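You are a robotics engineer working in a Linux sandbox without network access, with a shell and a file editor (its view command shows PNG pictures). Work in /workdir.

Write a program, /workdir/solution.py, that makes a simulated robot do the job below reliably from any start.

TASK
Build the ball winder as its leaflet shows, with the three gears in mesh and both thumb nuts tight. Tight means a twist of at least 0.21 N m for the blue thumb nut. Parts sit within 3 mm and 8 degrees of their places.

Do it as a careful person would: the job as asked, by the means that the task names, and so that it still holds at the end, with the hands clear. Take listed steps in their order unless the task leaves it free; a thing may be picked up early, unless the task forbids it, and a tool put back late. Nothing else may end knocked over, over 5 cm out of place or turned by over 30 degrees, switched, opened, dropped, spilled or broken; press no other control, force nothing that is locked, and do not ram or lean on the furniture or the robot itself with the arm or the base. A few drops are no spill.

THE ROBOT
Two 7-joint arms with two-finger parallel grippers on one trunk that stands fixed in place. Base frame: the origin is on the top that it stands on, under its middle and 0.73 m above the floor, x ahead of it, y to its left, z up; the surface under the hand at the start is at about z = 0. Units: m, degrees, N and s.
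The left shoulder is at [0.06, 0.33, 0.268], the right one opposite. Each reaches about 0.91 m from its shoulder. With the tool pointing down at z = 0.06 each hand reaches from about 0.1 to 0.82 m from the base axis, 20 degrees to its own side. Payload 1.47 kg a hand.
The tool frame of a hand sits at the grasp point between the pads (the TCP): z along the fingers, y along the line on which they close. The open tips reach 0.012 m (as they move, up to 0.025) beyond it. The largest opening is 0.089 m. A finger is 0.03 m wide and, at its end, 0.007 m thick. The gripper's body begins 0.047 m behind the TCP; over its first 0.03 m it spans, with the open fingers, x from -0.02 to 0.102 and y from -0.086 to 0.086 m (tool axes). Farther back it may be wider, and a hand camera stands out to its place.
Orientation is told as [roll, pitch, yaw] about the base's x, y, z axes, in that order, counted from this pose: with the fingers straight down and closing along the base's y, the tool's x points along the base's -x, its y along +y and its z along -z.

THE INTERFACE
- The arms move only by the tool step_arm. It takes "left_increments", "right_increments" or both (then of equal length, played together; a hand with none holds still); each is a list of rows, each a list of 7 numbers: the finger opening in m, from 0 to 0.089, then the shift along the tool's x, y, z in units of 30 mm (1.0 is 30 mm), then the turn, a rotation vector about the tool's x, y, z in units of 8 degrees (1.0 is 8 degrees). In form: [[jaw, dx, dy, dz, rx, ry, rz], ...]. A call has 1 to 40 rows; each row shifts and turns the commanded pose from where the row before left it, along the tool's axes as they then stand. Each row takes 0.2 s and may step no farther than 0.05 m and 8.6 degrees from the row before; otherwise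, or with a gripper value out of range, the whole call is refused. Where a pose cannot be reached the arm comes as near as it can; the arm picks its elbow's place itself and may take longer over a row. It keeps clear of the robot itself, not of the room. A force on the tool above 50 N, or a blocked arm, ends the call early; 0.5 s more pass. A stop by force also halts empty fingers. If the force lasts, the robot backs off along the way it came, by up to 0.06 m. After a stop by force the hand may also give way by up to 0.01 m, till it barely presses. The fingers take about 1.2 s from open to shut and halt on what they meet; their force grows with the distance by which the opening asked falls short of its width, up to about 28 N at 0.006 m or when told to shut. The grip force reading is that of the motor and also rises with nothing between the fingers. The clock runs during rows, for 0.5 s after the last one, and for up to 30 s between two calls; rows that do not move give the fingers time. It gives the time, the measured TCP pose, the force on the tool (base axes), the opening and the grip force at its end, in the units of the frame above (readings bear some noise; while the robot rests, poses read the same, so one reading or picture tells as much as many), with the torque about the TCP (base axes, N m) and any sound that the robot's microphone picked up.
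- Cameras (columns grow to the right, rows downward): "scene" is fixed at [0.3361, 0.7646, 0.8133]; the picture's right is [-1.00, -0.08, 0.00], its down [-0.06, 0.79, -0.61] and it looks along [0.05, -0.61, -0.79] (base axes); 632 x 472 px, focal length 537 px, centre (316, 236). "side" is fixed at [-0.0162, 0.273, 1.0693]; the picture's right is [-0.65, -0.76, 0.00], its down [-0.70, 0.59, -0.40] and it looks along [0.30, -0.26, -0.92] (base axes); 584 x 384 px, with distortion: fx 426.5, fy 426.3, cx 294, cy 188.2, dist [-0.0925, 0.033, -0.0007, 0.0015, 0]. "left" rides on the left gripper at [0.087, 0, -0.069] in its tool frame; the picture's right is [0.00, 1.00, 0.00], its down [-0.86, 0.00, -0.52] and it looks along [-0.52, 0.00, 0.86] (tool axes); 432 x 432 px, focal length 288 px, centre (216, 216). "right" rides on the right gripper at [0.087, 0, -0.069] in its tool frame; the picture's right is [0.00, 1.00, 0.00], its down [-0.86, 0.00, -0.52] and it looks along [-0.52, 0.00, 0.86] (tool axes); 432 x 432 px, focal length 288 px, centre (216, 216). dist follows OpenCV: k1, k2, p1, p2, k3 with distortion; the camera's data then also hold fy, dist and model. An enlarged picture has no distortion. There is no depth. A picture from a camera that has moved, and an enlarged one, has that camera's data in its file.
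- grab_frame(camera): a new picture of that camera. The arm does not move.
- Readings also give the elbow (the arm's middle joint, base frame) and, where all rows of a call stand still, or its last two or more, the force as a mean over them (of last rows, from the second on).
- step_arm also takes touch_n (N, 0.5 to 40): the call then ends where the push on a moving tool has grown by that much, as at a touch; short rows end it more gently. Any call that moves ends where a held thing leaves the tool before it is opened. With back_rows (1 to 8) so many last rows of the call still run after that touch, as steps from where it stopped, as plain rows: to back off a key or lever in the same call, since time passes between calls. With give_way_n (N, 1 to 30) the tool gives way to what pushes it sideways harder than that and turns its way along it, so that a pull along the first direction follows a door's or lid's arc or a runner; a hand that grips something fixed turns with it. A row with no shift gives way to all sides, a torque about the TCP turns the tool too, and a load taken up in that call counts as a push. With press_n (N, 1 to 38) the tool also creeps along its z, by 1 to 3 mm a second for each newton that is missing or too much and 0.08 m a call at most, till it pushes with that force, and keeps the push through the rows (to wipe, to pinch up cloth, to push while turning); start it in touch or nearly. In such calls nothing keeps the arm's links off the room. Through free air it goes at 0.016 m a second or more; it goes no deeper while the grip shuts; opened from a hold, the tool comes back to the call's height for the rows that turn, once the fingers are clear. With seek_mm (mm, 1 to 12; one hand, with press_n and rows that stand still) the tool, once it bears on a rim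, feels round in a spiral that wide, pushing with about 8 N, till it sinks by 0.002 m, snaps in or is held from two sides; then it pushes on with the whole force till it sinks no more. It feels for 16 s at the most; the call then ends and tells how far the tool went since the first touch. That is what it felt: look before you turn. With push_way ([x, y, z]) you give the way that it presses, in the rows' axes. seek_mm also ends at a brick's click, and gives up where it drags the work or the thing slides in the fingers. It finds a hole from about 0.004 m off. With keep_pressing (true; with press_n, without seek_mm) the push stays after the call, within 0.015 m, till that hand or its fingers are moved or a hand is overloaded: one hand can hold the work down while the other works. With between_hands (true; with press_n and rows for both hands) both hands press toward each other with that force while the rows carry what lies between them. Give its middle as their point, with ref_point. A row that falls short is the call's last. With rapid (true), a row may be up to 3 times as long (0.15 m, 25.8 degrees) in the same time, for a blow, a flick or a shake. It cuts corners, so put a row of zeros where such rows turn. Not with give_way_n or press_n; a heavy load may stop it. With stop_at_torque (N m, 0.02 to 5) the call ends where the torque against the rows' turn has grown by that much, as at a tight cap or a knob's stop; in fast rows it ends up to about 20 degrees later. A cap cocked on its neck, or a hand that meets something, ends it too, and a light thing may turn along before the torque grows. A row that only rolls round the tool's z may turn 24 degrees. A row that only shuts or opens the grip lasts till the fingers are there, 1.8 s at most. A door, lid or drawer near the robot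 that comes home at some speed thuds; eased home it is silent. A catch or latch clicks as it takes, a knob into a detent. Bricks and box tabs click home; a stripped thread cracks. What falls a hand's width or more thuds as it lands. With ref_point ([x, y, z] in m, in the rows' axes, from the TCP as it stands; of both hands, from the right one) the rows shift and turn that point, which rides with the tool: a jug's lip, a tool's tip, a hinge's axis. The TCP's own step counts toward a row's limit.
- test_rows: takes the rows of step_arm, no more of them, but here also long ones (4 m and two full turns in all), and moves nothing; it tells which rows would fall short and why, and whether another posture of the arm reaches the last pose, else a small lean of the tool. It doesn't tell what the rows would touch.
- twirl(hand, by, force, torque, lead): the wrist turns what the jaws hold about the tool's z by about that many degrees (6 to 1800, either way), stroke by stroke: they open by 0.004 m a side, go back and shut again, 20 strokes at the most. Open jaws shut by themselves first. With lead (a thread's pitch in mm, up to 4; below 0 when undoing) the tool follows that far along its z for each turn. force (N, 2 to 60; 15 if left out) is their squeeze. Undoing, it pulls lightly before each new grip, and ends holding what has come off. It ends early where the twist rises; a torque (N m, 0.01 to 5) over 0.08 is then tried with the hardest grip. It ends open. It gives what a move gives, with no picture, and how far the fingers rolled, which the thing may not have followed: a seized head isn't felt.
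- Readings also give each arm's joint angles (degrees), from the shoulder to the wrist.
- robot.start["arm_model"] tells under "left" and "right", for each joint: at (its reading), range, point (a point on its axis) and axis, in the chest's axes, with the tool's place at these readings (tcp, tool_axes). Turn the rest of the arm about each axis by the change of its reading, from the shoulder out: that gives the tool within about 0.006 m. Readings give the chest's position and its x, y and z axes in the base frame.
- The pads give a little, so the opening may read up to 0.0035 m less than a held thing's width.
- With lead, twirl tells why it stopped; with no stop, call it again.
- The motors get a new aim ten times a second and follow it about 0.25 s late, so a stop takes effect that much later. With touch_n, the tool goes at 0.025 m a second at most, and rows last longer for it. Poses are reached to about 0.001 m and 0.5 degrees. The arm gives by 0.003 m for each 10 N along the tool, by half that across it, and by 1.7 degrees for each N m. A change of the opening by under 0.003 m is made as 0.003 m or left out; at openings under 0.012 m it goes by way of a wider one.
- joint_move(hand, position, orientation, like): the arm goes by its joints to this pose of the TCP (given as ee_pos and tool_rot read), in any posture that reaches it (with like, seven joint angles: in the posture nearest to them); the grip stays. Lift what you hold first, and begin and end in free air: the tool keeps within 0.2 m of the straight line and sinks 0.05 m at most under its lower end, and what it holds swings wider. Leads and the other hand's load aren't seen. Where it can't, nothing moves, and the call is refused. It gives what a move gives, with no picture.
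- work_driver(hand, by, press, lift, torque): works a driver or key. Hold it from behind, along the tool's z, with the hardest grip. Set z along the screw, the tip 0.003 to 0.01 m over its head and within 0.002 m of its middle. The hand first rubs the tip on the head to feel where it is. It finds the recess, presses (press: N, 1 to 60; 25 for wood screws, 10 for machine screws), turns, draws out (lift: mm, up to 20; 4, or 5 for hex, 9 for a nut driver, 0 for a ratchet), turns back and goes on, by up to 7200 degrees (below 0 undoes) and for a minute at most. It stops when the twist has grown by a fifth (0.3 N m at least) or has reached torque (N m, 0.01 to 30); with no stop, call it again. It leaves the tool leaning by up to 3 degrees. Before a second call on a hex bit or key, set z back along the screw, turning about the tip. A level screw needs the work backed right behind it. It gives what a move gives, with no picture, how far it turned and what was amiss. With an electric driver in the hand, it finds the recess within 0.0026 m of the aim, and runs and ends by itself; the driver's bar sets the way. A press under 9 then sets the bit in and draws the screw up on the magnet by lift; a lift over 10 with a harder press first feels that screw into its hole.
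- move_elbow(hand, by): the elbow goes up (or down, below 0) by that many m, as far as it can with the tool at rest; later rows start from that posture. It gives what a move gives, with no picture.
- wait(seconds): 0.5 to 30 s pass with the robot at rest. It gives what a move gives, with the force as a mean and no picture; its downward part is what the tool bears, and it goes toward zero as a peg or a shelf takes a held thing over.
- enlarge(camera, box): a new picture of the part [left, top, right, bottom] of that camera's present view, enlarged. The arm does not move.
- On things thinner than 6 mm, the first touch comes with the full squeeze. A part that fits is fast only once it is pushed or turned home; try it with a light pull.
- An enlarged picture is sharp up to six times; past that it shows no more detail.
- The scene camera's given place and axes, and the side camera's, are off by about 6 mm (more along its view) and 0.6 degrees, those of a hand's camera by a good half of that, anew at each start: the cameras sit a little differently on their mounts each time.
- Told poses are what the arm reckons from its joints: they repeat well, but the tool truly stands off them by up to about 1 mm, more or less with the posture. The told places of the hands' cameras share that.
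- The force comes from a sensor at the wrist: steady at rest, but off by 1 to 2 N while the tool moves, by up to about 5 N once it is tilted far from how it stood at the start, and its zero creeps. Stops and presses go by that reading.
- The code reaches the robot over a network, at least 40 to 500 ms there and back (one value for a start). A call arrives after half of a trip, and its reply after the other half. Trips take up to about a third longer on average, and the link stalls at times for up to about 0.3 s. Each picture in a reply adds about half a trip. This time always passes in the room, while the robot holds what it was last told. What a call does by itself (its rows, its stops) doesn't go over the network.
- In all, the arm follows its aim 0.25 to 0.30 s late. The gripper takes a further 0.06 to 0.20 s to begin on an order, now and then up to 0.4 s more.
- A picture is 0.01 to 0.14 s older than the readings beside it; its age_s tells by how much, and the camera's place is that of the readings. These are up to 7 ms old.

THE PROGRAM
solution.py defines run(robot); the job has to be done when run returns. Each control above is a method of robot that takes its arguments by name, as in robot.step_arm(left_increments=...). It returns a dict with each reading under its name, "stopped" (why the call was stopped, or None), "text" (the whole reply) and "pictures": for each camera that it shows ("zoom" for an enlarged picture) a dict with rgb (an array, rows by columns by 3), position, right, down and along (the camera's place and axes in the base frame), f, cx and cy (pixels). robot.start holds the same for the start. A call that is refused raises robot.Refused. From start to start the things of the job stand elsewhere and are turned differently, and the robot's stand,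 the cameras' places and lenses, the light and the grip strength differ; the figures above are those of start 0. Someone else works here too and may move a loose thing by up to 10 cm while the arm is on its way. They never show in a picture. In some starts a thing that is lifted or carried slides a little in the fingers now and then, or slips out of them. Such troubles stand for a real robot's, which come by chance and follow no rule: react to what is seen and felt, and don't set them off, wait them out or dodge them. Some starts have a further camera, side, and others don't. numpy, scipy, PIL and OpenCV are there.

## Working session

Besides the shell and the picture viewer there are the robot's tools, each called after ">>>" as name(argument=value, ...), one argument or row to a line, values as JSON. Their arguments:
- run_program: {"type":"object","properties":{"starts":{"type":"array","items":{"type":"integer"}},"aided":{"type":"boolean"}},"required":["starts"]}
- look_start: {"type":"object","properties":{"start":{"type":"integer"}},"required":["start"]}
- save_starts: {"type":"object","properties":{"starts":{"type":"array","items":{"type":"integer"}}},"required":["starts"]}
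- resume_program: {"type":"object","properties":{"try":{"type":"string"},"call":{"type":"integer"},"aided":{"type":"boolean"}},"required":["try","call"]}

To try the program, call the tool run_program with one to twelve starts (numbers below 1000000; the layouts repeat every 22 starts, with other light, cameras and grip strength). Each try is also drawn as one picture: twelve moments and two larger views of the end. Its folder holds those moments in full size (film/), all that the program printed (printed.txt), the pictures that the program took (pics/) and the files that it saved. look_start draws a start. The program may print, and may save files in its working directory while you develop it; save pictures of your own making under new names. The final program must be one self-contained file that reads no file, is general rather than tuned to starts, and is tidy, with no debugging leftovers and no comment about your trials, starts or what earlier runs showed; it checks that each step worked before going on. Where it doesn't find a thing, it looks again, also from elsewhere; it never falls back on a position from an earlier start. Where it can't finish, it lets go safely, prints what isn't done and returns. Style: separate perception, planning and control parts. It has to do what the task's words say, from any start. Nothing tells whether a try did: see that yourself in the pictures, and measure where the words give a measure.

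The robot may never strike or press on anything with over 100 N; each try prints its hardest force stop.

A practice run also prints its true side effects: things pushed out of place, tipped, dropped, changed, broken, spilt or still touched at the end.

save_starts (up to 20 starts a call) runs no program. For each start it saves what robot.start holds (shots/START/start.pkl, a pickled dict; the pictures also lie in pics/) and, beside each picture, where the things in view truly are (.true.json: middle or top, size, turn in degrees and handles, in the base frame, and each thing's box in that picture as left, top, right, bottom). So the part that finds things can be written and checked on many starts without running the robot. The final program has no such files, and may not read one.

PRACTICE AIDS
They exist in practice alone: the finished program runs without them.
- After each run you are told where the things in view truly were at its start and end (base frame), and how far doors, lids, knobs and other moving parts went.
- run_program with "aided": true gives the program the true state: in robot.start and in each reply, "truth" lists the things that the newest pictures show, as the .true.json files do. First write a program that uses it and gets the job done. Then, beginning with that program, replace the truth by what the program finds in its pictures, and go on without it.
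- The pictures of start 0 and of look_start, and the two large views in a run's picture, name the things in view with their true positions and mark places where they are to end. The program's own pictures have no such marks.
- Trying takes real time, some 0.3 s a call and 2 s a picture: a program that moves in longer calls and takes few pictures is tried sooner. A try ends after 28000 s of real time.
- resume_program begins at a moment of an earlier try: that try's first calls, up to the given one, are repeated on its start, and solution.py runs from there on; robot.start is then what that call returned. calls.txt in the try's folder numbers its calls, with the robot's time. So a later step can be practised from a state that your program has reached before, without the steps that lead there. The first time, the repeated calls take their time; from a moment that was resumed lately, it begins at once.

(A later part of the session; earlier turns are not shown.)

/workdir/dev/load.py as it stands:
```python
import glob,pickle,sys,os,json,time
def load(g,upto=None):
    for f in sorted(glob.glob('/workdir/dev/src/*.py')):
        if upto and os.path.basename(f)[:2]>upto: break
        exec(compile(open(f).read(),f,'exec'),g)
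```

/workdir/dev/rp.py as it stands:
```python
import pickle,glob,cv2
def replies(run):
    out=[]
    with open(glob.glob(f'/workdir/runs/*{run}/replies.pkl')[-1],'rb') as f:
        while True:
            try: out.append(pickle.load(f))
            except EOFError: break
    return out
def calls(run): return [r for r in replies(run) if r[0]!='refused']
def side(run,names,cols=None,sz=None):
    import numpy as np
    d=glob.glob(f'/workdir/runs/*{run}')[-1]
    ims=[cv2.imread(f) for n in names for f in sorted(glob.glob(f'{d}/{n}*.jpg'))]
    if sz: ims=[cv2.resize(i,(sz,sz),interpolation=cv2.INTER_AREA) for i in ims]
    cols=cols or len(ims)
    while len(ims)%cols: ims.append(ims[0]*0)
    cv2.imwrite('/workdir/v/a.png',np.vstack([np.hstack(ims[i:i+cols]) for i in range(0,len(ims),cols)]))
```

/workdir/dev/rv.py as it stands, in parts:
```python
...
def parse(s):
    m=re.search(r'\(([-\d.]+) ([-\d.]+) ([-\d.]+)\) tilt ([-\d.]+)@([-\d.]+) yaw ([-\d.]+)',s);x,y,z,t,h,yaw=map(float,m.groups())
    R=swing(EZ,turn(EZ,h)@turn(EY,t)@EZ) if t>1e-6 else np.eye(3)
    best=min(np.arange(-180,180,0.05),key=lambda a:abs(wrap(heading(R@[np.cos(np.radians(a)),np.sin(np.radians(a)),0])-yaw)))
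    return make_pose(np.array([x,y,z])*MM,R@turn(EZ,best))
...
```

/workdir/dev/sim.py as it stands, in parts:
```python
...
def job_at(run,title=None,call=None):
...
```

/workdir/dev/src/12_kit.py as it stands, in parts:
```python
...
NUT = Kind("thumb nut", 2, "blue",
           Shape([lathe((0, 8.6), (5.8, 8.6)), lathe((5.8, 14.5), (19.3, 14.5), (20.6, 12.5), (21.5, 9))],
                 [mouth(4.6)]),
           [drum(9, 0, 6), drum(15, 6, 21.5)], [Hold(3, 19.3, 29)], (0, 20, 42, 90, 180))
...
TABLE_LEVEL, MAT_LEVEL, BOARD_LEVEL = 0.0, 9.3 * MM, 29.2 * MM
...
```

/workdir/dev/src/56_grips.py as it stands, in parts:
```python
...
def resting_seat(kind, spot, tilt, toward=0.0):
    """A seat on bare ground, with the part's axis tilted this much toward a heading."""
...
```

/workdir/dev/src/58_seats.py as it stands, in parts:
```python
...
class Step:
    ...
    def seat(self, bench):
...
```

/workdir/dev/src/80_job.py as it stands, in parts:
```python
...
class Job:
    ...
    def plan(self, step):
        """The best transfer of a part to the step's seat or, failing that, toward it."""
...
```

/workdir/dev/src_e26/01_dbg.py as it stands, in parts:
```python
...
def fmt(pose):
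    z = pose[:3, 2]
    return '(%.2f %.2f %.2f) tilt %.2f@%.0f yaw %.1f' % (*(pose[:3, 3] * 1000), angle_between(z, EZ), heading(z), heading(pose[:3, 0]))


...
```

```bash
cd /workdir/dev; cat src/58_seats.py src/72_look.py src/74_handle.py
```

```text
FACING = -90.0      # the heading, on the base, of the crank gear's and the spool head's x axes


def on_base(x, y, z, spin=0.0):
    return make_pose(np.array([x, y, z]) * MM, turn(EZ, spin))


def look_alikes(kind, pose):
    """The pose with every turn about its axis that looks the same."""
    return [spun(pose, a) for a in np.arange(0, 359, kind.period or 15)]


def nearest(poses, pose):
    return min(poses, key=lambda other: np.linalg.norm(other - pose))


def meshing(kind, pose, partner):
    """The pose turned as little as it takes for this gear's gap to face the partner's tooth."""
    toward = heading(pose[:3, 3] - partner.pose[:3, 3])
    phase = (toward - heading(partner.pose[:3, 0])) * partner.kind.teeth / 360
    wanted = toward + 180 - (0.5 - phase) * 360 / kind.teeth
    return spun(pose, wrap(wanted - heading(pose[:3, 0]), 360 / kind.teeth))


@dataclass
class Step:
    """One part of the leaflet: where it sits on the base or, if it has one, on its host."""
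    title: str
    kind: Kind
    pose: np.ndarray
    entry: float            # mm above its seat at which it meets its pin or hole
    host: Kind = None
    partner: Kind = None    # the gear that it meshes with
    fall: float = 0.0       # mm above its seat at which it is let go, where the fingers have no room
    home: float = 1.5       # mm above its seat to which a push must at least bring it
    axle: tuple = None      # the axle round which it turns, if it must end up FACING the right way
    twist: float = 12.0     # how far it may be turned from the way that it was to go on

    def mate(self, bench):
        """The fitted part whose turn matters to this one, if there is one."""
        return next((part for part in bench.in_state("fitted") if part.kind in (self.host, self.partner)), None)

    def seat(self, bench):
        pose = (self.mate(bench).pose if self.host else bench.base) @ self.pose
        if self.partner:
            pose = meshing(self.kind, pose, self.mate(bench))
        if self.kind is HEAD:
            pose = min((spun(pose, a) for a in SQUARE), key=lambda p: p[:3, 0] @ bench.base[:3, 1])
        pose = pose @ make_pose(self.fall * MM * EZ)
        return Seat(look_alikes(self.kind, pose), (self.entry - self.fall) * MM, pose[:3, 2])

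    def home_pose(self, bench, like):
        """Where the part ends up once it is let go: of the poses that look alike, the nearest to one."""
        return nearest(self.seat(bench).poses, like) @ make_pose(-self.fall * MM * EZ)

    def seated(self, home, seen):
        """The home pose turned as the part was seen to be, or None if the part does not sit there."""
        off = inverse(home) @ seen
        spin = wrap(heading(off[:3, 0]), self.kind.period) if self.kind.period else 0.0
        if np.linalg.norm(off[:3, 3]) > 2.5 * MM or angle_between(off[:3, 2], EZ) > 4 or abs(spin) > self.twist:
            return None
        return spun(home, spin)


STEPS = [
    Step("bush on the spool axle", BUSH, on_base(*SPOOL_AXLE[:2], 0), SPOOL_AXLE[2]),
    Step("bush on the idler axle", BUSH, on_base(*IDLER_AXLE[:2], 0), IDLER_AXLE[2]),
    Step("bush on the crank axle", BUSH, on_base(*CRANK_AXLE[:2], 0), CRANK_AXLE[2]),
    Step("crank gear", CRANK_GEAR, on_base(*CRANK_AXLE[:2], 4, FACING), 42.4, axle=CRANK_AXLE, twist=2.5),
    Step("idler gear", IDLER, on_base(*IDLER_AXLE[:2], 4), 42.4, partner=CRANK_GEAR),
    Step("spool gear", SPOOL_GEAR, on_base(*SPOOL_AXLE[:2], 4), 26, partner=IDLER),
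    Step("washer on the idler axle", WASHER, on_base(*IDLER_AXLE[:2], 30), 16.4, fall=4, home=3),
    Step("washer on the crank axle", WASHER, on_base(*CRANK_AXLE[:2], 30), 16.4, fall=4, home=3),
    Step("thumb nut on the idler axle", NUT, on_base(*IDLER_AXLE[:2], 33), 13.4, home=7.6),
    Step("thumb nut on the crank axle", NUT, on_base(*CRANK_AXLE[:2], 33), 13.4, home=7.6),
    Step("crank grip", CRANK_GRIP, PIN_ON_CRANK, 40, host=CRANK_GEAR, axle=CRANK_AXLE),
    Step("spool head", HEAD, on_base(0, 0, 16.2), 11.5, host=SPOOL_GEAR, axle=SPOOL_AXLE),
    Step("spool disc", DISC, PIN_ON_HEAD, 57.7, host=HEAD, axle=SPOOL_AXLE),
    Step("winding spool", SPOOL, PIN_ON_HEAD @ on_base(0, 0, 19.6), 38.1, host=HEAD, axle=SPOOL_AXLE),
    Step("inner tension post", POST, on_base(*POST_HOLES[1], -15), 15),
    Step("outer tension post", POST, on_base(*POST_HOLES[0], -15), 15),
    Step("yarn guide", GUIDE, on_base(*GUIDE_HOLE, -15, 90), 15),
]


BASE_VIEWS = ((0.27, 0, 0), (0.26, -60, 35), (0.26, 60, 35), (0.27, 0, 50))     # reach, yaw, tilt
SURVEY_VIEWS = ([(-0.055, y, 0) for y in (0.09, 0.27, 0.44)]                    # x and y from the base, tilt
                + [(0.155, y, 18) for y in (0.44, 0.27, 0.09)])


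def try_travel(hand, postures):
    """Go to the first of some postures that can be reached.  Returns whether one could."""
    for posture in postures:
        try:
            hand.travel(posture)
            return True
        except Trouble as trouble:
            note('try_travel', trouble)  #DBG
            if hand.load:
                raise
    return False


def look_from(hand, tool):
    space = hand.airspace()
    return (space.obstacles.clearance(hand.cloud, tool) > 2 * MM
            and try_travel(hand, space.postures(tool, hand.joints)[0][:20:8]))


def find_bearings(hand):
    """Find the base, and calibrate the hand's camera on it.  Returns the pictures taken."""
    optics = hand.optics
    for x, y in ((0.36, 0.1), (0.33, -0.05), (0.4, 0.3), (0.45, 0.0)):
        if not look_from(hand, camera_over([x, y * hand.side, 0], 0.45, 0, 0)):
            continue
        views = [hand.picture()]
        optics.base = find_base(views[0])
        if optics.base is None:
            continue
        if hand.bench.base is None:
            hand.bench.base = optics.base
        features = apply(optics.base, np.array([(*POST_HOLES[0], 0), (*GUIDE_HOLE, 0), IDLER_AXLE, SPOOL_AXLE]) * MM)
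        for reach, yaw, tilt in BASE_VIEWS:
            if look_from(hand, camera_over(apply(optics.base, [0.005, -0.01, 0.011]), reach, yaw * hand.side, tilt)):
                views += [hand.picture(), hand.close_up(features, 20 * MM)]
        if len(views) >= 7 and calibrate(optics, views):
            note('calibrated', hand.name, fmt(optics.base), fmt(optics.mount_error)); keep_optics(hand.rig)  #DBG
            return [view.renewed() for view in views if view.f == views[0].f]
    raise Trouble(f"the {hand.name} camera does not find the base")


def survey(hand, shift=(0.0, 0.0)):
    """Pictures of this hand's half of the bench."""
    views = []
    for x, y, tilt in SURVEY_VIEWS:
        target = hand.optics.base[:3, 3] * [1, 1, 0] + [x + shift[0], (y + shift[1]) * hand.side, 0]
        if look_from(hand, camera_over(target, 0.33, 0, tilt)):
            views.append(hand.picture())
    return views


def look_around(hand, target, size, count, views=(), without=(), close=True):
    """Add pictures of a place from new sides."""
    views = list(views)
    for _ in range(count):
        postures = viewpoints(hand.space(*without), hand.joints, hand.cloud, target, size, [v.eye for v in views])
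        if try_travel(hand, postures[:3]):
            views.append(hand.close_up(target[None], size + 8 * MM) if close else hand.picture())
    return views


def stood_flat(hand, kind, pose):
    """The pose made exactly upright on the ground, or None if it is far from that."""
    around = pose[:3, 3] + 4 * MM * np.array([EX, -EX, EY, -EY])
    grounds = ground_level(hand.bench.base, around) + hand.optics.base[2, 3] - BOARD_LEVEL
    levels = np.add.outer(grounds, np.array(kind.perches if kind.stands else kind.perches[:1]) * MM).ravel()
    level = min(levels, key=lambda z: abs(z - pose[2, 3]))
    if angle_between(pose[:3, 2], EZ) > 6 or abs(level - pose[2, 3]) > 2.5 * MM:
        return None
    upright = turned(pose, swing(pose[:3, 2], EZ), apply(pose, kind.shape.middle))
    return shifted(upright, (level - upright[2, 3]) * EZ)


def remeasure(hand, part, views):
    """Fit a loose part anew, as the last of the views shows it.  Returns whether it is where it was thought."""
    kind, screens = part.kind, hand.bench.screens(part)
    found, doubt = settle(kind, part.pose, views, screens, spread(3, 1.5, 3, 5)), spread(0.5, 0.5, 0.7, 1)
    uprights = [stood_flat(hand, kind, pose) for pose in (found.pose, part.pose)]
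    for upright in [pose for pose in uprights if pose is not None][:1]:
        flat = settle(kind, upright, views, screens, spread(3, 0.4, 0.01, 5))
        if flat.support > found.support - 0.06:
            found, doubt = flat, spread(1, 0.1, 0.01, 2)
    last = settle(kind, found.pose, views[-1:], screens, doubt, 1)
    sure = found.support > 0.5 and last.support > 0.42 and min(found.score, last.score) > FAIR_SCORE
    note('remeasure', kind.name, len(views), 'score %.2f %.2f support %.2f %.2f' % (found.score, last.score, found.support, last.support), fmt(part.pose), '->', fmt(last.pose), 'OK' if sure else 'UNSURE')  #DBG
    show(views[-1], [(kind.shape, last.pose)], ('loose ' if sure else 'unsure ') + kind.name, screens)  #DBG
    if sure:
        part.pose = last.pose
    return sure


def right_way_up(hand, part, found, views):
    """A sighting of a round part or that of its upended twin: the one whose holes show and that does not sink in."""
    def merit(sighting):
        corners = apply(sighting.pose, kind.shape.corners) + (bench.base - hand.optics.base)[2, 3] * EZ
        sunk = -Obstacles(bench.blocks(part)).distances(corners).min()
        holes = hole_evidence(kind.shape, sighting.pose, views, screens)
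        note('   twin %.2f sunk %.1f holes %.2f' % (sighting.score, sunk / MM, holes), fmt(sighting.pose))  #DBG
        return sighting.score * (1 + 0.3 * holes - 0.06 * max(sunk / MM - 1.5, 0))

    kind, bench, screens = part.kind, hand.bench, hand.bench.screens(part)
    upended = found.pose @ turned(np.eye(4), turn(EX, 180), kind.shape.middle)
    return max(found, settle(kind, upended, views, screens, spread(4, 4, 8, 10), 5), key=merit)


def study(hand, part, views=(), least=FAIR_SCORE):
    """Measure a loose part from several sides.  Returns whether it was seen, with at least this score."""
    kind, screens = part.kind, hand.bench.screens(part)
    views = look_around(hand, part.middle, kind.shape.reach, 3 - len(views), views, [part])
    if len(views) < 2:
        return False
    found = settle_turned(kind, part.pose, views, screens, spread(4, 4, 8, 10), 3)
    if max(view.likeness(kind.colour).mean() for view in views) > 0.02:
        for tilts, enough in ((kind.rests, 0.6), (range(10, 180, 20), GOOD_SCORE)):
            if found.score < enough:
                other = locate(kind, part.middle, 12 * MM, views, screens, hand.bench.ground, tilts)
                found = max(found, other, key=lambda sighting: sighting.score)
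    if not kind.period and kind is not WASHER:
        found = right_way_up(hand, part, found, views)
    note('study', kind.name, len(views), 'score %.2f support %.2f' % (found.score, found.support), fmt(part.pose), '->', fmt(found.pose))  #DBG
    for i, v in enumerate(views): show(v, [(kind.shape, found.pose)], 'study%d %s' % (i, kind.name), screens)  #DBG
    if found.score < least or found.support < 0.45:
        return False
    part.pose, part.views = found.pose, views
    return True


def measure_load(hand):
    """Find how the part now sits in the fingers.  Returns whether the picture showed that."""
    load, kind = hand.load, hand.load.part.kind
    view = hand.close_up(apply(hand.held, kind.shape.corners), 10 * MM)
    pose = fit_in_hand(kind, view, load.in_hand, tip_reach(load.width) - 8 * MM, hand.bench.screens())
    note('in hand', kind.name, 'NOT SEEN' if pose is None else 'support %.2f ' % edge_support(kind.shape, pose, [view], hand.bench.screens()) + fmt(inverse(load.in_hand) @ inverse(view.tool) @ pose))  #DBG
    show(view, [(kind.shape, hand.held if pose is None else pose)], 'held ' + kind.name, hand.bench.screens())  #DBG
    if pose is not None:
        load.in_hand = inverse(view.tool) @ pose
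    return pose is not None


def sight_base(hand, place):
    """How the base, with all that is fitted, seems moved at a place, from where the hand now stands."""
    bench, view = hand.bench, hand.picture()
    screens = [(hand.load.part.kind.shape, hand.held)] + [part.piece for part in bench.in_state("loose")]
    fit = Fit(BASE_SHAPE, bench.base, [view], spread(1, 0.7, 0.01, 0.1), screens, frame=make_pose(place),
              riders=[part.piece for part in bench.in_state("fitted")], wobble=0)
    fit.refine(2, 1.5, 1, 0.7, 0.5)
    note('sight', 'support %.2f' % fit.support, mm(fit.values[:3]), 'sd', mm(fit.errors[:3]))  #DBG
    show(view, [(s, fit.motion @ p) for s, p in fit.pieces], 'sight', screens + fit.pieces)  #DBG
    return fit.motion if fit.support > 0.3 else np.eye(4)


def sight_mate(hand, mate, motion):
    """Note how a fitted part has turned on its axle.  Returns how it seems moved, given how the base does."""
    view = hand.close_up(mate.outline)
    screens = hand.bench.screens(mate) + [(hand.load.part.kind.shape, hand.held)]
    fit = Fit(mate.kind.shape, motion @ mate.pose, [view], spread(0.6, 0.4, 0.7, 4), screens,
              frame=motion @ mate.pose, wobble=0)
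    fit.search(spread(0.9, 0, 0, 7)).refine(1, 1, 0.7, 0.5)
    note('mate', mate.kind.name, 'support %.2f seen %.0f' % (fit.support, fit.seen / MM), fmt(inverse(motion @ mate.pose) @ fit.pose))  #DBG
    show(view, [(mate.kind.shape, fit.pose)], 'mate', screens)  #DBG
    if fit.support < 0.45 or fit.seen < 40 * MM:
        return motion
    mate.pose = spun(mate.pose, np.degrees(fit.values[5]))
    return fit.pose @ inverse(mate.pose)


def check_seated(hand, part, step):
    """Look at a part that has been set in, and note how it is turned.  Returns whether it sits right."""
    kind, screens = part.kind, hand.bench.screens(part)
    views = [hand.close_up(part.outline)]
    for _ in range(3):
        found = settle_turned(kind, part.pose, views, screens, spread(1, 1, 1.5, 5), 1.5)
        note('seated', kind.name, len(views), 'score %.2f support %.2f' % (found.score, found.support), fmt(inverse(part.pose) @ found.pose))  #DBG
        show(views[-1], [(kind.shape, found.pose)], 'seated ' + kind.name, screens)  #DBG
        pose = step.seated(part.pose, found.pose)
        if found.support > 0.5 and found.score > 0.1 and pose is not None:
            part.pose = pose
            return True
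        if len(views) < 3:
            views = look_around(hand, part.middle, kind.shape.reach, 1, views, [part])
    return False


def find_on_seat(hand, kind, seat):
    """A part that is caught on its seat's pin or in its hole, at whatever height and however cocked, or None."""
    def best_of(guesses):
        return max((settle_turned(kind, guess, views, screens, spread(1.5, 1.5, 4, 8), 2) for guess in guesses),
                   key=lambda sighting: sighting.score)

    screens = hand.bench.screens()
    views = look_around(hand, apply(seat.poses[0], kind.shape.middle), kind.shape.reach + seat.entry / 2, 3)
    found = best_of(shifted(seat.poses[0], height * seat.axis) for height in np.arange(0, seat.entry + 3 * MM, 3 * MM))
    for _ in range(2):
        if found.support < 0.65:
            found = best_of(turned(found.pose, turn(turn(EZ, angle) @ EX, 12), found.pose[:3, 3])
                            for angle in range(0, 360, 60))
    note('on seat', kind.name, 'score %.2f support %.2f' % (found.score, found.support), fmt(inverse(seat.poses[0]) @ found.pose))  #DBG
    return Part(kind, found.pose, views=views) if found.score > FAIR_SCORE and found.support > 0.55 else None


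THREAD_PITCH = 1.25     # mm
TIGHT = 0.3             # N m; well over the 0.21 that is asked for
STUCK = 7.0             # N; far more than any one part weighs


def paces(*stretches):
    """Row lengths for stretches of (length, longest row), at most 40 in all."""
    steps = []
    for length, pace in stretches:
        if length > 0.05 * MM:
            count = int(np.ceil(length / pace))
            steps += [length / count] * count
    return steps[:40]


def close_on(hand, transfer):
    """From the high pose of a transfer: close in on its part, measure it once more and grip it."""
    part, visit = transfer.part, transfer.pick
    kind, views = part.kind, part.views
    part.views, part.doubtful = [], True
    hand.glide(visit.near)
    if not remeasure(hand, part, views + [hand.close_up(part.outline)]):
        raise Trouble(f"the {kind.name} does not lie as it did")
    contact = part.pose @ transfer.in_part
    near = contact @ inverse(visit.contact) @ visit.near
    hand.glide(near)
    way = (contact - hand.aim)[:3, 3]
    hand.feel(way, paces((np.linalg.norm(way), 4 * MM)), 6)
    arrived = hand.miss(contact) < 2.5 * MM
    if arrived:
        if part.outline[:, 2].max() < hand.bench.ground(part.middle) + 8.5 * MM:
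            hand.feel(-EZ, paces((6 * MM, 0.5 * MM)), 3)    # so thin a part is pinched off the very ground
        hand.set_jaw(SHUT)
    note('gripped', kind.name, arrived, 'opening %.1f of %.1f' % (hand.opening / MM, transfer.width / MM), fmt(inverse(hand.tool) @ part.pose), 'F', hand.force)  #DBG
    if not (arrived and -4.5 * MM < hand.opening - transfer.width < 2 * MM):
        hand.set_jaw(transfer.width + JAW_PLAY)
        hand.glide(near)
        raise Trouble(f"the fingers did not close on the {kind.name}")


def take(hand, transfer):
    """From the high pose of a transfer: grip its part and lift it to travelling height."""
    part, kind = transfer.part, transfer.part.kind
    with hand.venture(transfer.pick.contact):
        close_on(hand, transfer)
    if part.outline[:, 2].min() > hand.bench.ground(part.middle) + 5 * MM and kind is WASHER:
        hand.bench.perches.append(slab((-9, 9), (-9, 9), (-8, 0)).at(part.pose))
    part.state = "held"
    hand.load = Load(part, centred(inverse(hand.tool) @ part.pose), transfer.width)
    if kind is NUT and hand.bench.over_axle(part.middle):
        unscrew(hand)
    lift(hand, transfer.pick.lift, np.linalg.norm(transfer.pick.lift))
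    measure_load(hand)
    hand.rise()


def lift(hand, direction, height):
    """Draw the load away from where it stands, or let go of it if it holds fast there."""
    if height > MM and hand.feel(direction, paces((height, 5 * MM)), STUCK):
        part = hand.load.part
        note('LIFT stopped', hand.force, hand.rig.readings['stopped'])  #DBG
        let_go(hand, hand.held, "loose")
        raise Trouble(f"the {part.kind.name} holds fast")


def push_free(hand, part, shove):
    """Move a part that cannot be gripped where it lies.  It has to be looked for afterwards."""
    hand.set_jaw(SHUT)
    hand.travel(shove.posture)
    hand.glide(shove.start)
    hand.bench.lose(part, part.middle + shove.way)
    hand.feel(shove.approach, paces((9 * MM, MM)), 5)
    note('   met', fmt(hand.tool), hand.force, hand.rig.readings['stopped'])  #DBG
    if shove.approach[2] < 0:
        down = (hand.aim[:3, :3].T @ shove.approach).tolist()
        hand.step([hand.aim] * 5 + hand.line_to(shifted(hand.aim, shove.way), 0.015), press_n=4, push_way=down)
        hand.aim = hand.tool
    else:
        hand.feel(shove.way, paces((np.linalg.norm(shove.way), 4 * MM)), 12)
    note('   shoved', fmt(hand.tool), hand.force, hand.rig.readings['stopped'])  #DBG
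    hand.glide(shifted(hand.aim, -5 * MM * shove.approach), within=4 * MM)
    hand.rise()


def carry_to(hand, seat):
    """Bring the load to a little way above a seat.  Returns the pose that it is to have there."""
    visit = hand.visit(seat)
    if visit is None:
        raise Trouble(f"there is no way to set the {hand.load.part.kind.name} down as it is held")
    with hand.venture(visit.contact):
        hand.travel(visit.posture)
        hand.glide(visit.near)
    return visit.part_pose


def aim_at(hand, step, pose):
    """Where the load has to go, as the hand's camera sees it from here, given about where that is."""
    bench, kind = hand.bench, step.kind
    motion = sight_base(hand, pose[:3, 3])
    mate, near = step.mate(bench), hand.aim
    if mate:
        aside = near @ make_pose([-kind.shape.high[0] * bool(step.host), 0, 0])
        if hand.space().obstacles.clearance(hand.cloud, between([near, aside])) > 3 * MM:
            hand.glide(aside)
        seen = sight_mate(hand, mate, motion)
        motion = seen if step.host else motion
        pose = nearest(step.seat(bench).poses, pose)
        hand.glide(near)
    if not measure_load(hand):
        hand.rise()
        if not measure_load(hand):
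            raise Trouble(f"the camera does not show how the {kind.name} is held")
        hand.glide(near)
    goal = motion @ pose
    if not kind.period:
        goal = make_pose(goal[:3, 3], swing(hand.held[:3, 2], goal[:3, 2]) @ hand.held[:3, :3])
    return goal


def height_over(hand, goal):
    return float((hand.held - goal)[:3, 3] @ goal[:3, 2])


def slide_on(hand, goal, entry, home, seek):
    """Set the load on its pin or into its hole and slide it down.  Returns whether it got to a height."""
    axis, part = goal[:3, 2], hand.load.part
    hand.glide(shifted(goal, (entry + 3 * MM) * axis) @ inverse(hand.load.in_hand), 0.04)
    note('lined up', fmt(inverse(goal) @ hand.held), 'F', hand.force)  #DBG
    rest = hand.force  #DBG
    beyond_seat = 0 if part.kind is WASHER else 2 * MM
    hand.feel(-axis, paces((6 * MM, MM), (entry - 7 * MM, 3 * MM), (4 * MM + beyond_seat, MM)), 6)
    note('slid', fmt(inverse(goal) @ hand.held), 'dF', hand.force - rest, (hand.rig.readings['stopped'] or '')[:18])  #DBG
    if height_over(hand, goal) > home:
        hand.press(-axis, 8, seek_mm=seek)
        note('sought', fmt(inverse(goal) @ hand.held), 'dF', hand.force - rest, (hand.rig.readings['stopped'] or '')[:18])  #DBG
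    if home < height_over(hand, goal) < entry - 4.5 * MM:
        hand.press(-axis, 20)
        note('pushed', fmt(inverse(goal) @ hand.held), 'dF', hand.force - rest, (hand.rig.readings['stopped'] or '')[:18])  #DBG
    measure_load(hand)
    note('   left', fmt(inverse(goal) @ hand.held))  #DBG
    return height_over(hand, goal) < home + 0.7 * MM


def true_up(hand, step):
    """Swing the load round its axle, with what it sits on, till they face the way that the leaflet shows."""
    bench = hand.bench
    pointer = hand.held if step.kind.period else step.mate(bench).pose
    degrees = wrap(FACING - heading((inverse(bench.base) @ pointer)[:3, 0]))
    note('off by %.1f' % degrees)  #DBG
    if abs(degrees) > 1:
        matrix, pivot = turn(EZ, degrees), apply(bench.base, np.array(step.axle) * MM)
        hand.step(hand.line_to(turned(hand.aim, matrix, pivot), 0.01, 10), touch_n=15)
        note('   swung', hand.force, hand.rig.readings['stopped'])  #DBG
        for part in bench.in_state("fitted"):
            if distance(part.pose[:2, 3], pivot[:2]) < 45 * MM:
                part.pose = turned(part.pose, matrix, pivot)


def let_go(hand, pose, state):
    """Open the fingers, with the part at this pose, and draw them back and up."""
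    load, tool = hand.load, hand.aim
    hand.set_jaw(load.width + JAW_PLAY)
    hand.load, load.part.pose, load.part.state = None, pose, state
    hand.glide(withdrawal(load.part.kind, pose, tool, load.width), 0.06, 4 * MM)
    hand.rise()


def screw_down(hand, goal):
    """Turn a nut that stands on its thread till it is tight.  Returns whether it got so."""
    load, axis = hand.load, goal[:3, 2]
    for _ in range(7):
        hand.jaw = load.width + JAW_PLAY
        stopped = hand.move("twirl", None, hand=hand.name, by=900, lead=THREAD_PITCH, torque=TIGHT)
        height = height_over(hand, goal)
        note('twirl', fmt(inverse(goal) @ hand.held), stopped)  #DBG
        if stopped and "torque asked" in stopped:
            return True
        if stopped and "nothing" in stopped or height < -3 * MM:
            break
        upright = make_pose(goal[:3, 3] + max(height, 0) * axis, swing(hand.held[:3, 2], axis) @ hand.held[:3, :3])
        hand.glide(upright @ inverse(load.in_hand), 0.02)
    return False


def unscrew(hand):
    """Undo the nut between the fingers till it has come off its thread."""
    load = hand.load
    for _ in range(5):
        hand.jaw = load.width + JAW_PLAY
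        stopped = hand.move("twirl", None, hand=hand.name, by=-900, lead=-THREAD_PITCH, torque=3 * TIGHT)
        note('untwirl', fmt(hand.held), stopped)  #DBG
        if stopped and "come off" in stopped:
            hand.jaw = SHUT
            return
    let_go(hand, hand.held, "loose")
    raise Trouble("the thumb nut does not come off")


def set_in(hand, step):
    """Carry the load to its seat, fit it there and let go."""
    part, kind = hand.load.part, step.kind
    for seek in (2, 3, 4):
        seat = step.seat(hand.bench)
        pose = carry_to(hand, seat)
        goal = aim_at(hand, step, pose)
        if slide_on(hand, goal, seat.entry, step.home * MM, seek):
            if step.axle:
                true_up(hand, step)
            done = kind is not NUT or screw_down(hand, goal)
            let_go(hand, step.home_pose(hand.bench, goal), "fitted")
            if done and check_seated(hand, part, step):
                return
            hand.bench.lose(part, part.middle)
            raise Dropped(f"the {kind.name} does not sit right")
        lift(hand, seat.axis, seat.entry + 12 * MM - height_over(hand, goal))
        hand.rise()
    raise Trouble(f"the {kind.name} does not go on")


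def set_down(hand, seat):
    """Lay the load down on the ground at a seat."""
    part, pose = hand.load.part, carry_to(hand, seat)
    measure_load(hand)
    hand.glide(shifted(pose, 8 * MM * EZ) @ inverse(hand.load.in_hand), 0.05)
    fall = apply(pose, part.kind.shape.corners)[:, 2].min() - MAT_LEVEL
    hand.feel(-EZ, paces((fall + 12 * MM, MM)), 3)
    note('set down', part.kind.name, fmt(pose), fmt(hand.held), hand.rig.readings['stopped'])  #DBG
    let_go(hand, make_pose([*hand.held[:2, 3], pose[2, 3] - fall], pose[:3, :3]), "loose")
```

```bash
cd /workdir/dev; cat src/70_hand.py src/32_bench.py; cat t71.py t72.py sim.py x_drop.py
```

```text
# =============================================================================
# CONTROL
# =============================================================================

OPEN, SHUT = 0.089, 0.0
ROW_SECONDS = 0.2
FIXTURES = [(Shape([lathe((0, 66), (14, 66), count=16), lathe((0, 52), (270, 52), count=16)], spacing=0.05),
             make_pose([0.06, side * 0.33, 0])) for side in (1, -1)]
FIXTURES.append((Shape([box(*CENTRE_POLE)], spacing=0.2), np.eye(4)))


class Trouble(Exception):
    """A step did not go as planned."""


class Impasse(Exception):
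    """The job cannot go on."""


class Refusal(Trouble):
    """The robot would not carry out a call."""


class Dropped(Trouble):
    """A part left the fingers."""


@dataclass
class Load:
    """A part between the fingers, with its pose in the tool's frame."""
    part: Part
    in_hand: np.ndarray
    width: float


class Rig:
    """The robot with its latest readings, and the bench that it works at."""

    def __init__(self, robot):
        self.robot, self.readings = robot, dict(robot.start)
        self.bench = Bench()
        trace('start', {}, robot.start); CALLS[0] = 0  #DBG
        self.hands = {name: Hand(self, name) for name in HANDS}

    def call(self, control, **arguments):
        try:
            reply = getattr(self.robot, control)(**arguments)
        except self.robot.Refused as refusal:
            trace('refused', arguments, dict(text=str(refusal))); CALLS[0] -= 1; note('REFUSED', control, refusal)  #DBG
            raise Refusal(f"{control} refused: {refusal}") from refusal
        if "left_ee_pos" in reply:
            self.readings = reply
        trace(control, arguments, reply)  #DBG
        return reply


class Hand:
    """One arm with its gripper and camera."""

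    def __init__(self, rig, name):
        self.rig, self.name, self.bench = rig, name, rig.bench
        start = rig.robot.start
        self.arm = Arm(start["arm_model"][name], np.array(start["chest position"]))
        self.side = np.sign(self.arm.shoulder[1])
        self.optics = Optics()
        self.jaw, self.load = OPEN, None
        self.barred = []                            # tool poses at which something went wrong
        self.aim, self.steady = self.tool, True     # the commanded pose, and whether the arm has come to rest

    def reading(self, key):
        return np.array(self.rig.readings[f"{self.name}_{key}"], float)

    @property
    def other(self):
        return next(hand for hand in self.rig.hands.values() if hand is not self)

    @property
    def tool(self):
        matrix = Rotation.from_euler("xyz", self.reading("tool_rot"), degrees=True).as_matrix()
        return make_pose(self.reading("ee_pos"), matrix @ TOOL_DOWN)

    @property
    def joints(self):
        return self.reading("joint angles")

    @property
    def opening(self):
        return float(self.reading("opening"))

    @property
    def force(self):
        return self.reading("contact_force")

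    @property
    def held(self):
        """The pose of the part between the fingers."""
        return self.tool @ self.load.in_hand

    @property
    def cloud(self):
        load = self.load
        return loaded_cloud(load.part.kind, load.in_hand, load.width) if load else jaw_cloud(self.opening)

    def parking(self):
        """The posture in which this arm waits, out of the other's way."""
        tool = make_pose([0.3, 0.38 * self.side, 0.38], tool_down(0, 10))
        return self.airspace().postures(tool)[0][0]

    def space(self, *without, leeway=0.0):
        """Where this hand may work once the other arm is parked."""
        return Space(self.arm, self.bench.blocks(*without), self.other.arm, self.other.parking, self.barred, leeway)

    def visit(self, seat):
        """A way to bring the load to a seat, if need be with less room than was planned, or None."""
        load = self.load
        sites = (seat.site(self.space(leeway=leeway), load.part.kind) for leeway in (0, 1.5 * MM))
        return next(filter(None, (site.visit(inverse(centred(load.in_hand)), load.width) for site in sites)), None)

    def airspace(self):
        """Where this hand may travel: above all that could stand on the bench."""
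        level = SAFE_LEVEL - (25 if self.bench.parts else 8) * MM
        blanket = slab((-1000, 1000), (-1000, 1000), (-200, level / MM))
        return Space(self.arm, self.bench.blocks() + [blanket], self.other.arm, self.other.joints)

    @contextlib.contextmanager
    def venture(self, tool):
        """If the way to this pose leads into trouble, later plans shun it."""
        self.barred.append(tool)
        yield
        self.barred.pop()

    # ---- moves

    def move(self, control, aim, **arguments):
        """Call a control that moves this hand toward an aim.  Returns why it was stopped, if it was."""
        reply = self.rig.call(control, **arguments)
        stopped, self.steady = reply["stopped"], False
        self.aim = self.tool if stopped or aim is None or "out of reach" in reply["text"] else aim
        if self.load and self.jaw == SHUT and self.opening < self.load.width - 6 * MM:
            part, self.load = self.load.part, None
            self.bench.lose(part, apply(self.tool, [0, 0, 0.02]))
            raise Dropped(f"the {part.kind.name} slipped from the fingers")
        return stopped

    def step(self, poses, **options):
        """One row of step_arm to each of the poses."""
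        rows = []
        for before, after in zip([self.aim, *poses], poses):
            change = inverse(before) @ after
            rows.append([float(v) for v in (self.jaw, *change[:3, 3] / 0.03, *np.degrees(rotvec(change[:3, :3])) / 8)])
        return self.move("step_arm", poses[-1], **{f"{self.name}_increments": rows}, **options)

    def line_to(self, goal, speed, turn_speed=30.0):
        """A pose for each row of a straight move, at these speeds per second."""
        shift, spin = (goal - self.aim)[:3, 3], rotvec(goal[:3, :3] @ self.aim[:3, :3].T)
        seconds = max(np.linalg.norm(shift) / speed, np.degrees(np.linalg.norm(spin)) / turn_speed)
        count = int(np.clip(np.ceil(seconds / ROW_SECONDS), 1, 40))
        return [make_pose(self.aim[:3, 3] + share * shift, rotation(share * spin) @ self.aim[:3, :3])
                for share in np.arange(1, count + 1) / count]

    def miss(self, goal):
        """How far the tool is from a pose, counting a turn by what it does 3 cm away."""
        change = inverse(self.tool) @ goal
        return float(np.linalg.norm(change[:3, 3]) + 0.03 * np.linalg.norm(rotvec(change[:3, :3])))

    def glide(self, goal, speed=0.1, within=1.8 * MM):
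        """Go straight to a pose through free air."""
        for _ in range(2):
            stopped = self.step(self.line_to(goal, speed))
            if stopped:
                raise Trouble(f"the {self.name} hand was stopped: {stopped}")
            if self.miss(goal) > within:
                self.come_to_rest()
            if self.miss(goal) <= within:
                return
            note('MISS', mm((self.tool - goal)[:3, 3]))  #DBG
            self.aim = self.tool
        if self.miss(goal) > within + 2 * MM:
            raise Trouble(f"the {self.name} hand falls short of its goal")

    def feel(self, direction, steps, touch):
        """Go along a direction, a row for each step, till the push grows by touch newtons."""
        start, direction = self.aim, unit(direction)
        stopped = self.step([shifted(start, way * direction) for way in np.cumsum(steps)], touch_n=touch)
        if stopped and "row's line" in stopped:
            self.aim = shifted(start, direction * ((self.tool - start)[:3, 3] @ direction))
        return stopped

    def press(self, direction, force, **options):
        """Push along a direction with so many newtons, and ease off again."""
        way = (self.aim[:3, :3].T @ direction).tolist()
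        self.step([self.aim] * 5, press_n=force, push_way=way, **options)
        note('   pressed', fmt(self.tool), self.force, self.rig.readings['stopped'])  #DBG
        self.hop(self.joints, self.tool)
        note('   eased', fmt(self.tool), self.force, self.rig.readings['stopped'])  #DBG

    def set_jaw(self, opening):
        self.jaw = min(opening, OPEN)
        self.step([self.aim])

    def hop(self, joints, tool=None):
        tool = self.arm.tools(joints)[0] if tool is None else tool
        angles = Rotation.from_matrix(tool[:3, :3] @ TOOL_DOWN).as_euler("xyz", degrees=True)
        return self.move("joint_move", tool, hand=self.name, position=tool[:3, 3].tolist(),
                         orientation=angles.tolist(), like=joints.tolist())

    def sweep(self, goal, most=60.0):
        """Go to a posture along a straight line of the joints, in hops of so many degrees at most."""
        start = self.joints
        count = int(np.abs(goal - start).max() / most) + 1
        for share in np.arange(1, count + 1) / count:
            try:
                stopped = self.hop(start + share * (goal - start))
            except Refusal:
                if most < 20:
                    raise
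                return self.sweep(goal, most / 2)
            if stopped:
                self.hop(start + (share - 1 / count) * (goal - start))
                raise Trouble(f"the {self.name} arm was stopped: {stopped}")
            if np.abs(self.joints - start - share * (goal - start)).max() > 10: note('POSTURE', np.round(start + share * (goal - start)), np.round(self.joints))  #DBG

    def rise(self):
        """Go straight up to travelling height."""
        high = aloft(self.space(), self.aim, self.cloud)
        if self.miss(high) > 5 * MM:
            self.glide(high, within=10 * MM)

    def step_aside(self):
        """Go a little way sideways, to where there is most room overhead, if the way there is clear."""
        space, cloud = self.space(), self.cloud
        goals = [shifted(self.aim, turn(EZ, angle) @ EX * 0.03) for angle in range(0, 360, 45)]
        goals = [goal for goal in goals if space.things.clearance(cloud, between([self.aim, goal])[1:]) > 2 * MM]
        if goals:
            self.glide(max(goals, key=lambda goal: space.obstacles.clearance(
                cloud, between([goal, shifted(goal, 0.1 * EZ)]), 0.06)), within=10 * MM)

    def travel(self, posture):
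        if np.abs(posture - self.joints).max() > 1:
            path = self.airspace().route(self.joints, posture, self.cloud)
            if path is None:
                raise Trouble(f"no way for the {self.name} arm")
            for waypoint in path:
                self.sweep(waypoint)

    def park(self):
        if np.abs(self.parking - self.joints).max() > 8:
            self.travel(self.parking)

    # ---- pictures

    def screens(self):
        """The robot's own pieces that may stand before this hand's camera."""
        screens = [(finger_shape(int(self.opening / MM)), self.tool)] + FIXTURES
        for hand, links in ((self, BALL_LINKS < 5), (self.other, BALL_LINKS < 7)):
            screens += [(ball_shape(int(radius / MM)), make_pose(centre))
                        for centre, radius in zip(hand.arm.balls(hand.joints)[0, links], BALL_RADII[links])]
        return screens

    def come_to_rest(self):
        if not self.steady:
            self.rig.call("wait", seconds=0.6)
            self.steady = True

    def picture(self):
        self.come_to_rest()
        reply = self.rig.call("grab_frame", camera=self.name)
        return View(reply["pictures"][self.name], self.optics, self.screens())

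    def close_up(self, points, margin=8 * MM):
        """An enlarged picture that takes in these points and a margin round them."""
        self.come_to_rest()
        local = apply(inverse(self.tool @ CAMERA_IN_TOOL @ self.optics.mount_error), points)
        pixels = 216 + 288 * local[:, :2] / np.maximum(local[:, 2:], 0.01)
        low, high = np.clip(pixels.min(0), 0, 432), np.clip(pixels.max(0), 0, 432)
        side = int(max((high - low).max() + 2 * 288 * margin / max(local[:, 2].mean(), 0.01), 72))
        if side > 380:
            return self.picture()
        left, top = (int(v) for v in np.clip((low + high - side) / 2, 0, 432 - side))
        reply = self.rig.call("enlarge", camera=self.name, box=[left, top, left + side, top + side])
        return View(reply["pictures"]["zoom"], self.optics, self.screens())


@dataclass(eq=False)
class Part:
    kind: Kind
    pose: np.ndarray
    state: str = "loose"        # or "held", "fitted", "prop"
    views: list = field(default_factory=list)   # close-ups of it as it lies now
    doubtful: bool = False      # whether it may have moved since it was measured
    hemmed: bool = False        # whether there has once been no way to take it
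    stopovers: list = field(default_factory=list)   # where it has been laid down on the way to its seat

    @property
    def middle(self):
        return apply(self.pose, self.kind.shape.middle)

    @property
    def tilt(self):
        return angle_between(self.pose[:3, 2], EZ)

    @property
    def outline(self):
        return apply(self.pose, self.kind.shape.corners)

    @property
    def blocks(self):
        return [block.at(self.pose, 2 * MM * (self.state == "loose")) for block in self.kind.blocks]

    @property
    def piece(self):
        return self.kind.shape, self.pose


class Bench:
    """What is known of the base and of the parts around it."""

    def __init__(self):
        self.base = None
        self.parts = []
        self.perches = []       # what parts stood on before they were taken
        self.traces = {}        # by the name of each kind that has gone astray, where it was last

    def of_kind(self, kind, state=None):
        return [part for part in self.parts if part.kind.name == kind.name and state in (None, part.state)]

    def in_state(self, state):
        return [part for part in self.parts if part.state == state]

    def others(self, without):
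        return [part for part in self.parts if part not in without and part.state != "held"]

    def screens(self, *without):
        return ([(BASE_SHAPE, self.base), (LEAFLET_SHAPE, self.base)]
                + [part.piece for part in self.others(without)])

    def blocks(self, *without):
        if self.base is None:
            return [slab((-1000, 1000), (520 * side, 1500 * side), (0, 2000)) for side in (1, -1)]
        return ([block.at(self.base) for block in GROUND_BLOCKS + ROOM_BLOCKS + BASE_BLOCKS] + self.perches
                + [block for part in self.others(without) for block in part.blocks])

    def ground(self, points):
        """The level on which a thing would lie at each of some points."""
        level = ground_level(self.base, points)
        for gear in (part for part in self.in_state("fitted") if part.kind.teeth):
            over = np.linalg.norm(points[..., :2] - gear.pose[:2, 3], axis=-1) < 2 * MM * gear.kind.teeth
            level = np.where(over, BOARD_LEVEL + 16 * MM, level)
        return level

    def over_axle(self, point):
        local = apply(inverse(self.base), point)
        return any(distance(local[:2], np.array(axle[:2]) * MM) < 6 * MM for axle in AXLES)

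    def missing(self):
        return [kind for kind in KINDS if len(self.of_kind(kind)) < kind.count]

    def add(self, part):
        self.parts.append(part)
        if part.kind is GUIDE and part.tilt < 10 and self.ground(part.middle) < BOARD_LEVEL:
            self.parts = [other for other in self.parts if other.kind is not GUIDE_STAND]
            self.parts.append(Part(GUIDE_STAND, part.pose, "prop"))

    def lose(self, part, place):
        self.parts.remove(part)
        self.traces[part.kind.name] = place

    def candidates(self, kind, views):
        """Sightings of parts of a kind that are not yet known, the best first."""
        wanted, sightings = kind.count - len(self.of_kind(kind)), []
        places = GroundMap(self.base, *BENCH_AREA, 3 * MM, self.ground).likely_places(kind, views, self.screens())
        for place in itertools.islice(places, wanted + 8):
            screens = self.screens() + [(kind.shape, s.pose) for s in sightings if s.score > FAIR_SCORE]
            near = views_of(place, views)
            if len(near) >= 2:
                found = locate(kind, place, 8 * MM + 0.4 * kind.body.reach, near, screens, self.ground)
                sightings = self._distinct(kind, sightings + [found])
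            if sum(s.score > GOOD_SCORE for s in sightings) == wanted:
                break
        return sightings

    def _distinct(self, kind, sightings):
        """The best of some sightings that take up room of their own."""
        taken, kept = [part.middle for part in self.others(())], []
        for sighting in sorted(sightings, key=lambda s: -s.score):
            middle = apply(sighting.pose, kind.shape.middle)
            if all(distance(middle, other) > min(kind.shape.high[0], 12 * MM) for other in taken):
                taken.append(middle)
                kept.append(sighting)
        return kept

    def take_stock(self, views):
        """Add the parts that the views show."""
        for kind in self.missing():
            sightings = self.candidates(kind, views)
            for sighting in sightings[:kind.count - len(self.of_kind(kind))]:
                LOG.append((kind, sighting, ' '.join('%.2f' % s.score for s in sightings if s.score > 0.1)))  #DBG
                if sighting.score > FAIR_SCORE:
                    self.add(Part(kind, sighting.pose))

    def gone_from(self, view, part):
        """Whether a view shows bare ground where a part was."""
        body = view.mask([(part.kind.body, part.pose)])
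        seen = body & view.free(self.screens(part), part.outline[:, 2].min(), 2 * MM)
        if not view.inside(view.project(part.middle), 10) or seen.sum() < max(0.6 * body.sum(), 40):
            return False
        bare = np.max([view.likeness(ground)[seen] for ground in BACKDROPS[-1]], axis=0).mean()
        return bare > 0.5 and view.likeness(part.kind.colour)[seen].mean() < 0.35
from sim import *
import time
job,cur=job_at('033_start57',title='thumb nut on the crank axle')
b=job.bench
nut=[p for p in b.parts if p.kind is NUT and p.state=='loose'][0]
nut.pose=rv.parse('(477.05 -86.96 31.12) tilt 179.73@129 yaw 0.0')
print([(p.kind.name,p.state,mm(p.pose[:3,3])) for p in b.parts])
seat=cur.seat(b)
spots=free_spots(b,nut);print(spots)
for fine in (False,True):
  e=Errand(job.spaces(nut),nut);e.fine=fine
  for tilt in NUT.lies:
    gs=grips_between(NUT,nut.tilt,tilt,180,fine);print(tilt,len(gs),[fmt(g.tool) for g in gs[:4]])
    t0=time.time()
    tr=[e.to(s) for s in resting_seats(NUT,spots,tilt)]
    print(tilt,[t and round(t.cost,1) for t in tr],time.time()-t0)
    for t in [t for t in tr if t][:4]:
        pose=t.seat.poses[0]
        print(fmt(pose),Errand(e.spaces,Part(NUT,pose)).to_stand(spots[:1]) is not None)
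from sim import *
import time
job,cur=job_at('033_start4',call=1210)
b=job.bench
g=b.of_kind(GUIDE,'loose')[0];print(fmt(g.pose),cur.title)
print([(p.kind.name,p.state) for p in b.parts if p.state!='fitted'])
def feas():
  seat=cur.seat(b)
  for hand,space in job.spaces(g).items():
    site=seat.site(space,GUIDE)
    for pitch in range(-75,76,15):
        out={}
        for grip in grips_for(GUIDE,pitch,True,False):
            for az in grip.azimuths:
                c=site.estimate(grip.at(az),grip.width)
                if c<NEVER and site.visit(grip.at(az),grip.width): out.setdefault(int(grip.width*1000),[]).append(round(c,1))
        print(hand,pitch,{k:(len(v),min(v)) for k,v in out.items()})
feas()
print('no posts');b.parts=[p for p in b.parts if p.kind is not POST];feas()
# a Job with the state of a recorded run at some step, for offline planning
from load import *; load(globals()); exec(open('/workdir/dev/dbg.py').read())
import rp,re,rv
np.set_printoptions(precision=2,suppress=True,linewidth=170)
KN={k.name:k for k in KINDS}
def trace(*a): pass
def note(*a): print('   ',*a)
def job_at(run,title=None,call=None):
    R=rv.Run(run)
    class Rob: start=R.calls[0][2]
    job=Job(Rob());b=job.bench;b.base=R.optics['right'].base
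    for h in HANDS: job.hands[h].optics=R.optics[h]
    steps={s.title:s for s in STEPS};cur=None;last=None
    for l in R.notes:
        n=int(l.split()[0][1:])
        if call and n>call: break
        m=re.match(r'#\d+ stock (.*?) ([\d.]+) (\(.*)',l)
        if m and float(m[2])>0.3: b.parts.append(Part(KN[m[1]],rv.parse(m[3])))
        m=re.match(r'#\d+ (?:remeasure|study) ([a-z ]*?) \d .*-> (\(.*)',l)
        if m and 'UNSURE' not in l:
            p=rv.parse(m[2]);c=b.of_kind(KN[m[1]],'loose')
            if c: last=min(c,key=lambda q:distance(q.pose[:3,3],p[:3,3]));last.pose=p
        m=re.match(r'#\d+ ===== (.*)',l)
        if m:
            if cur: last.pose=cur.seat(b).poses[0];last.state='fitted'
            cur=steps[m[1]]
            if m[1]==title: break
    job.rig.readings=R.reading(n)
    for h in job.hands.values(): h.aim=h.tool
    return job,cur
# dev only: lets go of parts in mid air, to practise finding and taking them again
_take, _hop = take, Hand.hop
DROPS = dict(rng=None, done=set(), armed=None)
ODDS = {WASHER: 0.75, GUIDE: 0.7, POST: 0.4, CRANK_GRIP: 0.4, SPOOL_GEAR: 0.3, NUT: 0.2, HEAD: 0.25, DISC: 0.25, SPOOL: 0.25, CRANK_GEAR: 0.15, IDLER: 0.0, BUSH: 0.0}
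_note = note
TITLE = [None]
def note(*w):
    if w and w[0] == '=====': TITLE[0] = w[1]
    _note(*w)
def _drop(hand):
    DROPS['armed'] = None
    note('INJECT drop', hand.load.part.kind.name, fmt(hand.held))
    hand.jaw = hand.load.width + 12 * MM
    hand.step([hand.aim])
    hand.set_jaw(SHUT)
def take(hand, transfer):
    DROPS['armed'] = None
    if DROPS['rng'] is None:
        DROPS['rng'] = np.random.default_rng(int(abs(sum(hand.rig.robot.start['left_joint angles'])) * 10) + 1)
    _take(hand, transfer)
    rng = DROPS['rng']
    if TITLE[0] not in DROPS['done']:
        DROPS['done'].add(TITLE[0])
        if rng.random() < ODDS[transfer.part.kind]:
            if rng.random() < 0.55:
                _drop(hand)
            DROPS['armed'] = hand
def _hop2(self, joints, tool=None):
    r = _hop(self, joints, tool)
    if DROPS['armed'] is self and self.load and self.jaw == SHUT:
        _drop(self)
    return r
Hand.hop = _hop2
```

```bash
cd /workdir/dev; cat > t76.py <<'EOF'
from sim import *
import time
job,cur=job_at('033_start57',title='thumb nut on the crank axle')
b=job.bench
nut=[p for p in b.parts if p.kind is NUT and p.state=='loose'][0]
nut.pose=rv.parse('(477.05 -86.96 31.12) tilt 179.73@129 yaw 0.0')
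t0=time.time()
tr,direct=job.plan(cur)
print('nut',direct,tr.hand,fmt(tr.in_part),fmt(tr.seat.poses[0]),time.time()-t0)
# from lying
for tilt in (90,42):
    nut.pose=resting_seat(NUT,np.array([*tr.seat.poses[0][:2,3],MAT_LEVEL]),tilt,30).poses[0]
    t0=time.time()
    t2,direct=job.plan(cur)
    print('nut tilt',tilt,direct,t2.hand,fmt(t2.in_part),fmt(t2.seat.poses[0]),time.time()-t0)
EOF
timeout 560 python3 t76.py
```

```text
nut False right (-1.13 0.00 -11.71) tilt 30.00@-0 yaw 180.00 (372.90 -248.43 35.80) tilt 90.00@135 yaw 135.00 14.93471097946167
nut tilt 90 False right (-16.27 0.00 14.38) tilt 105.00@-0 yaw -0.00 (365.30 -244.15 23.96) tilt 18.00@90 yaw 90.00 28.533367395401
nut tilt 42 True right (0.00 0.00 37.34) tilt 180.00@0 yaw -0.00 (354.91 111.02 62.26) tilt 0.02@121 yaw 0.07 1.2081310749053955
```

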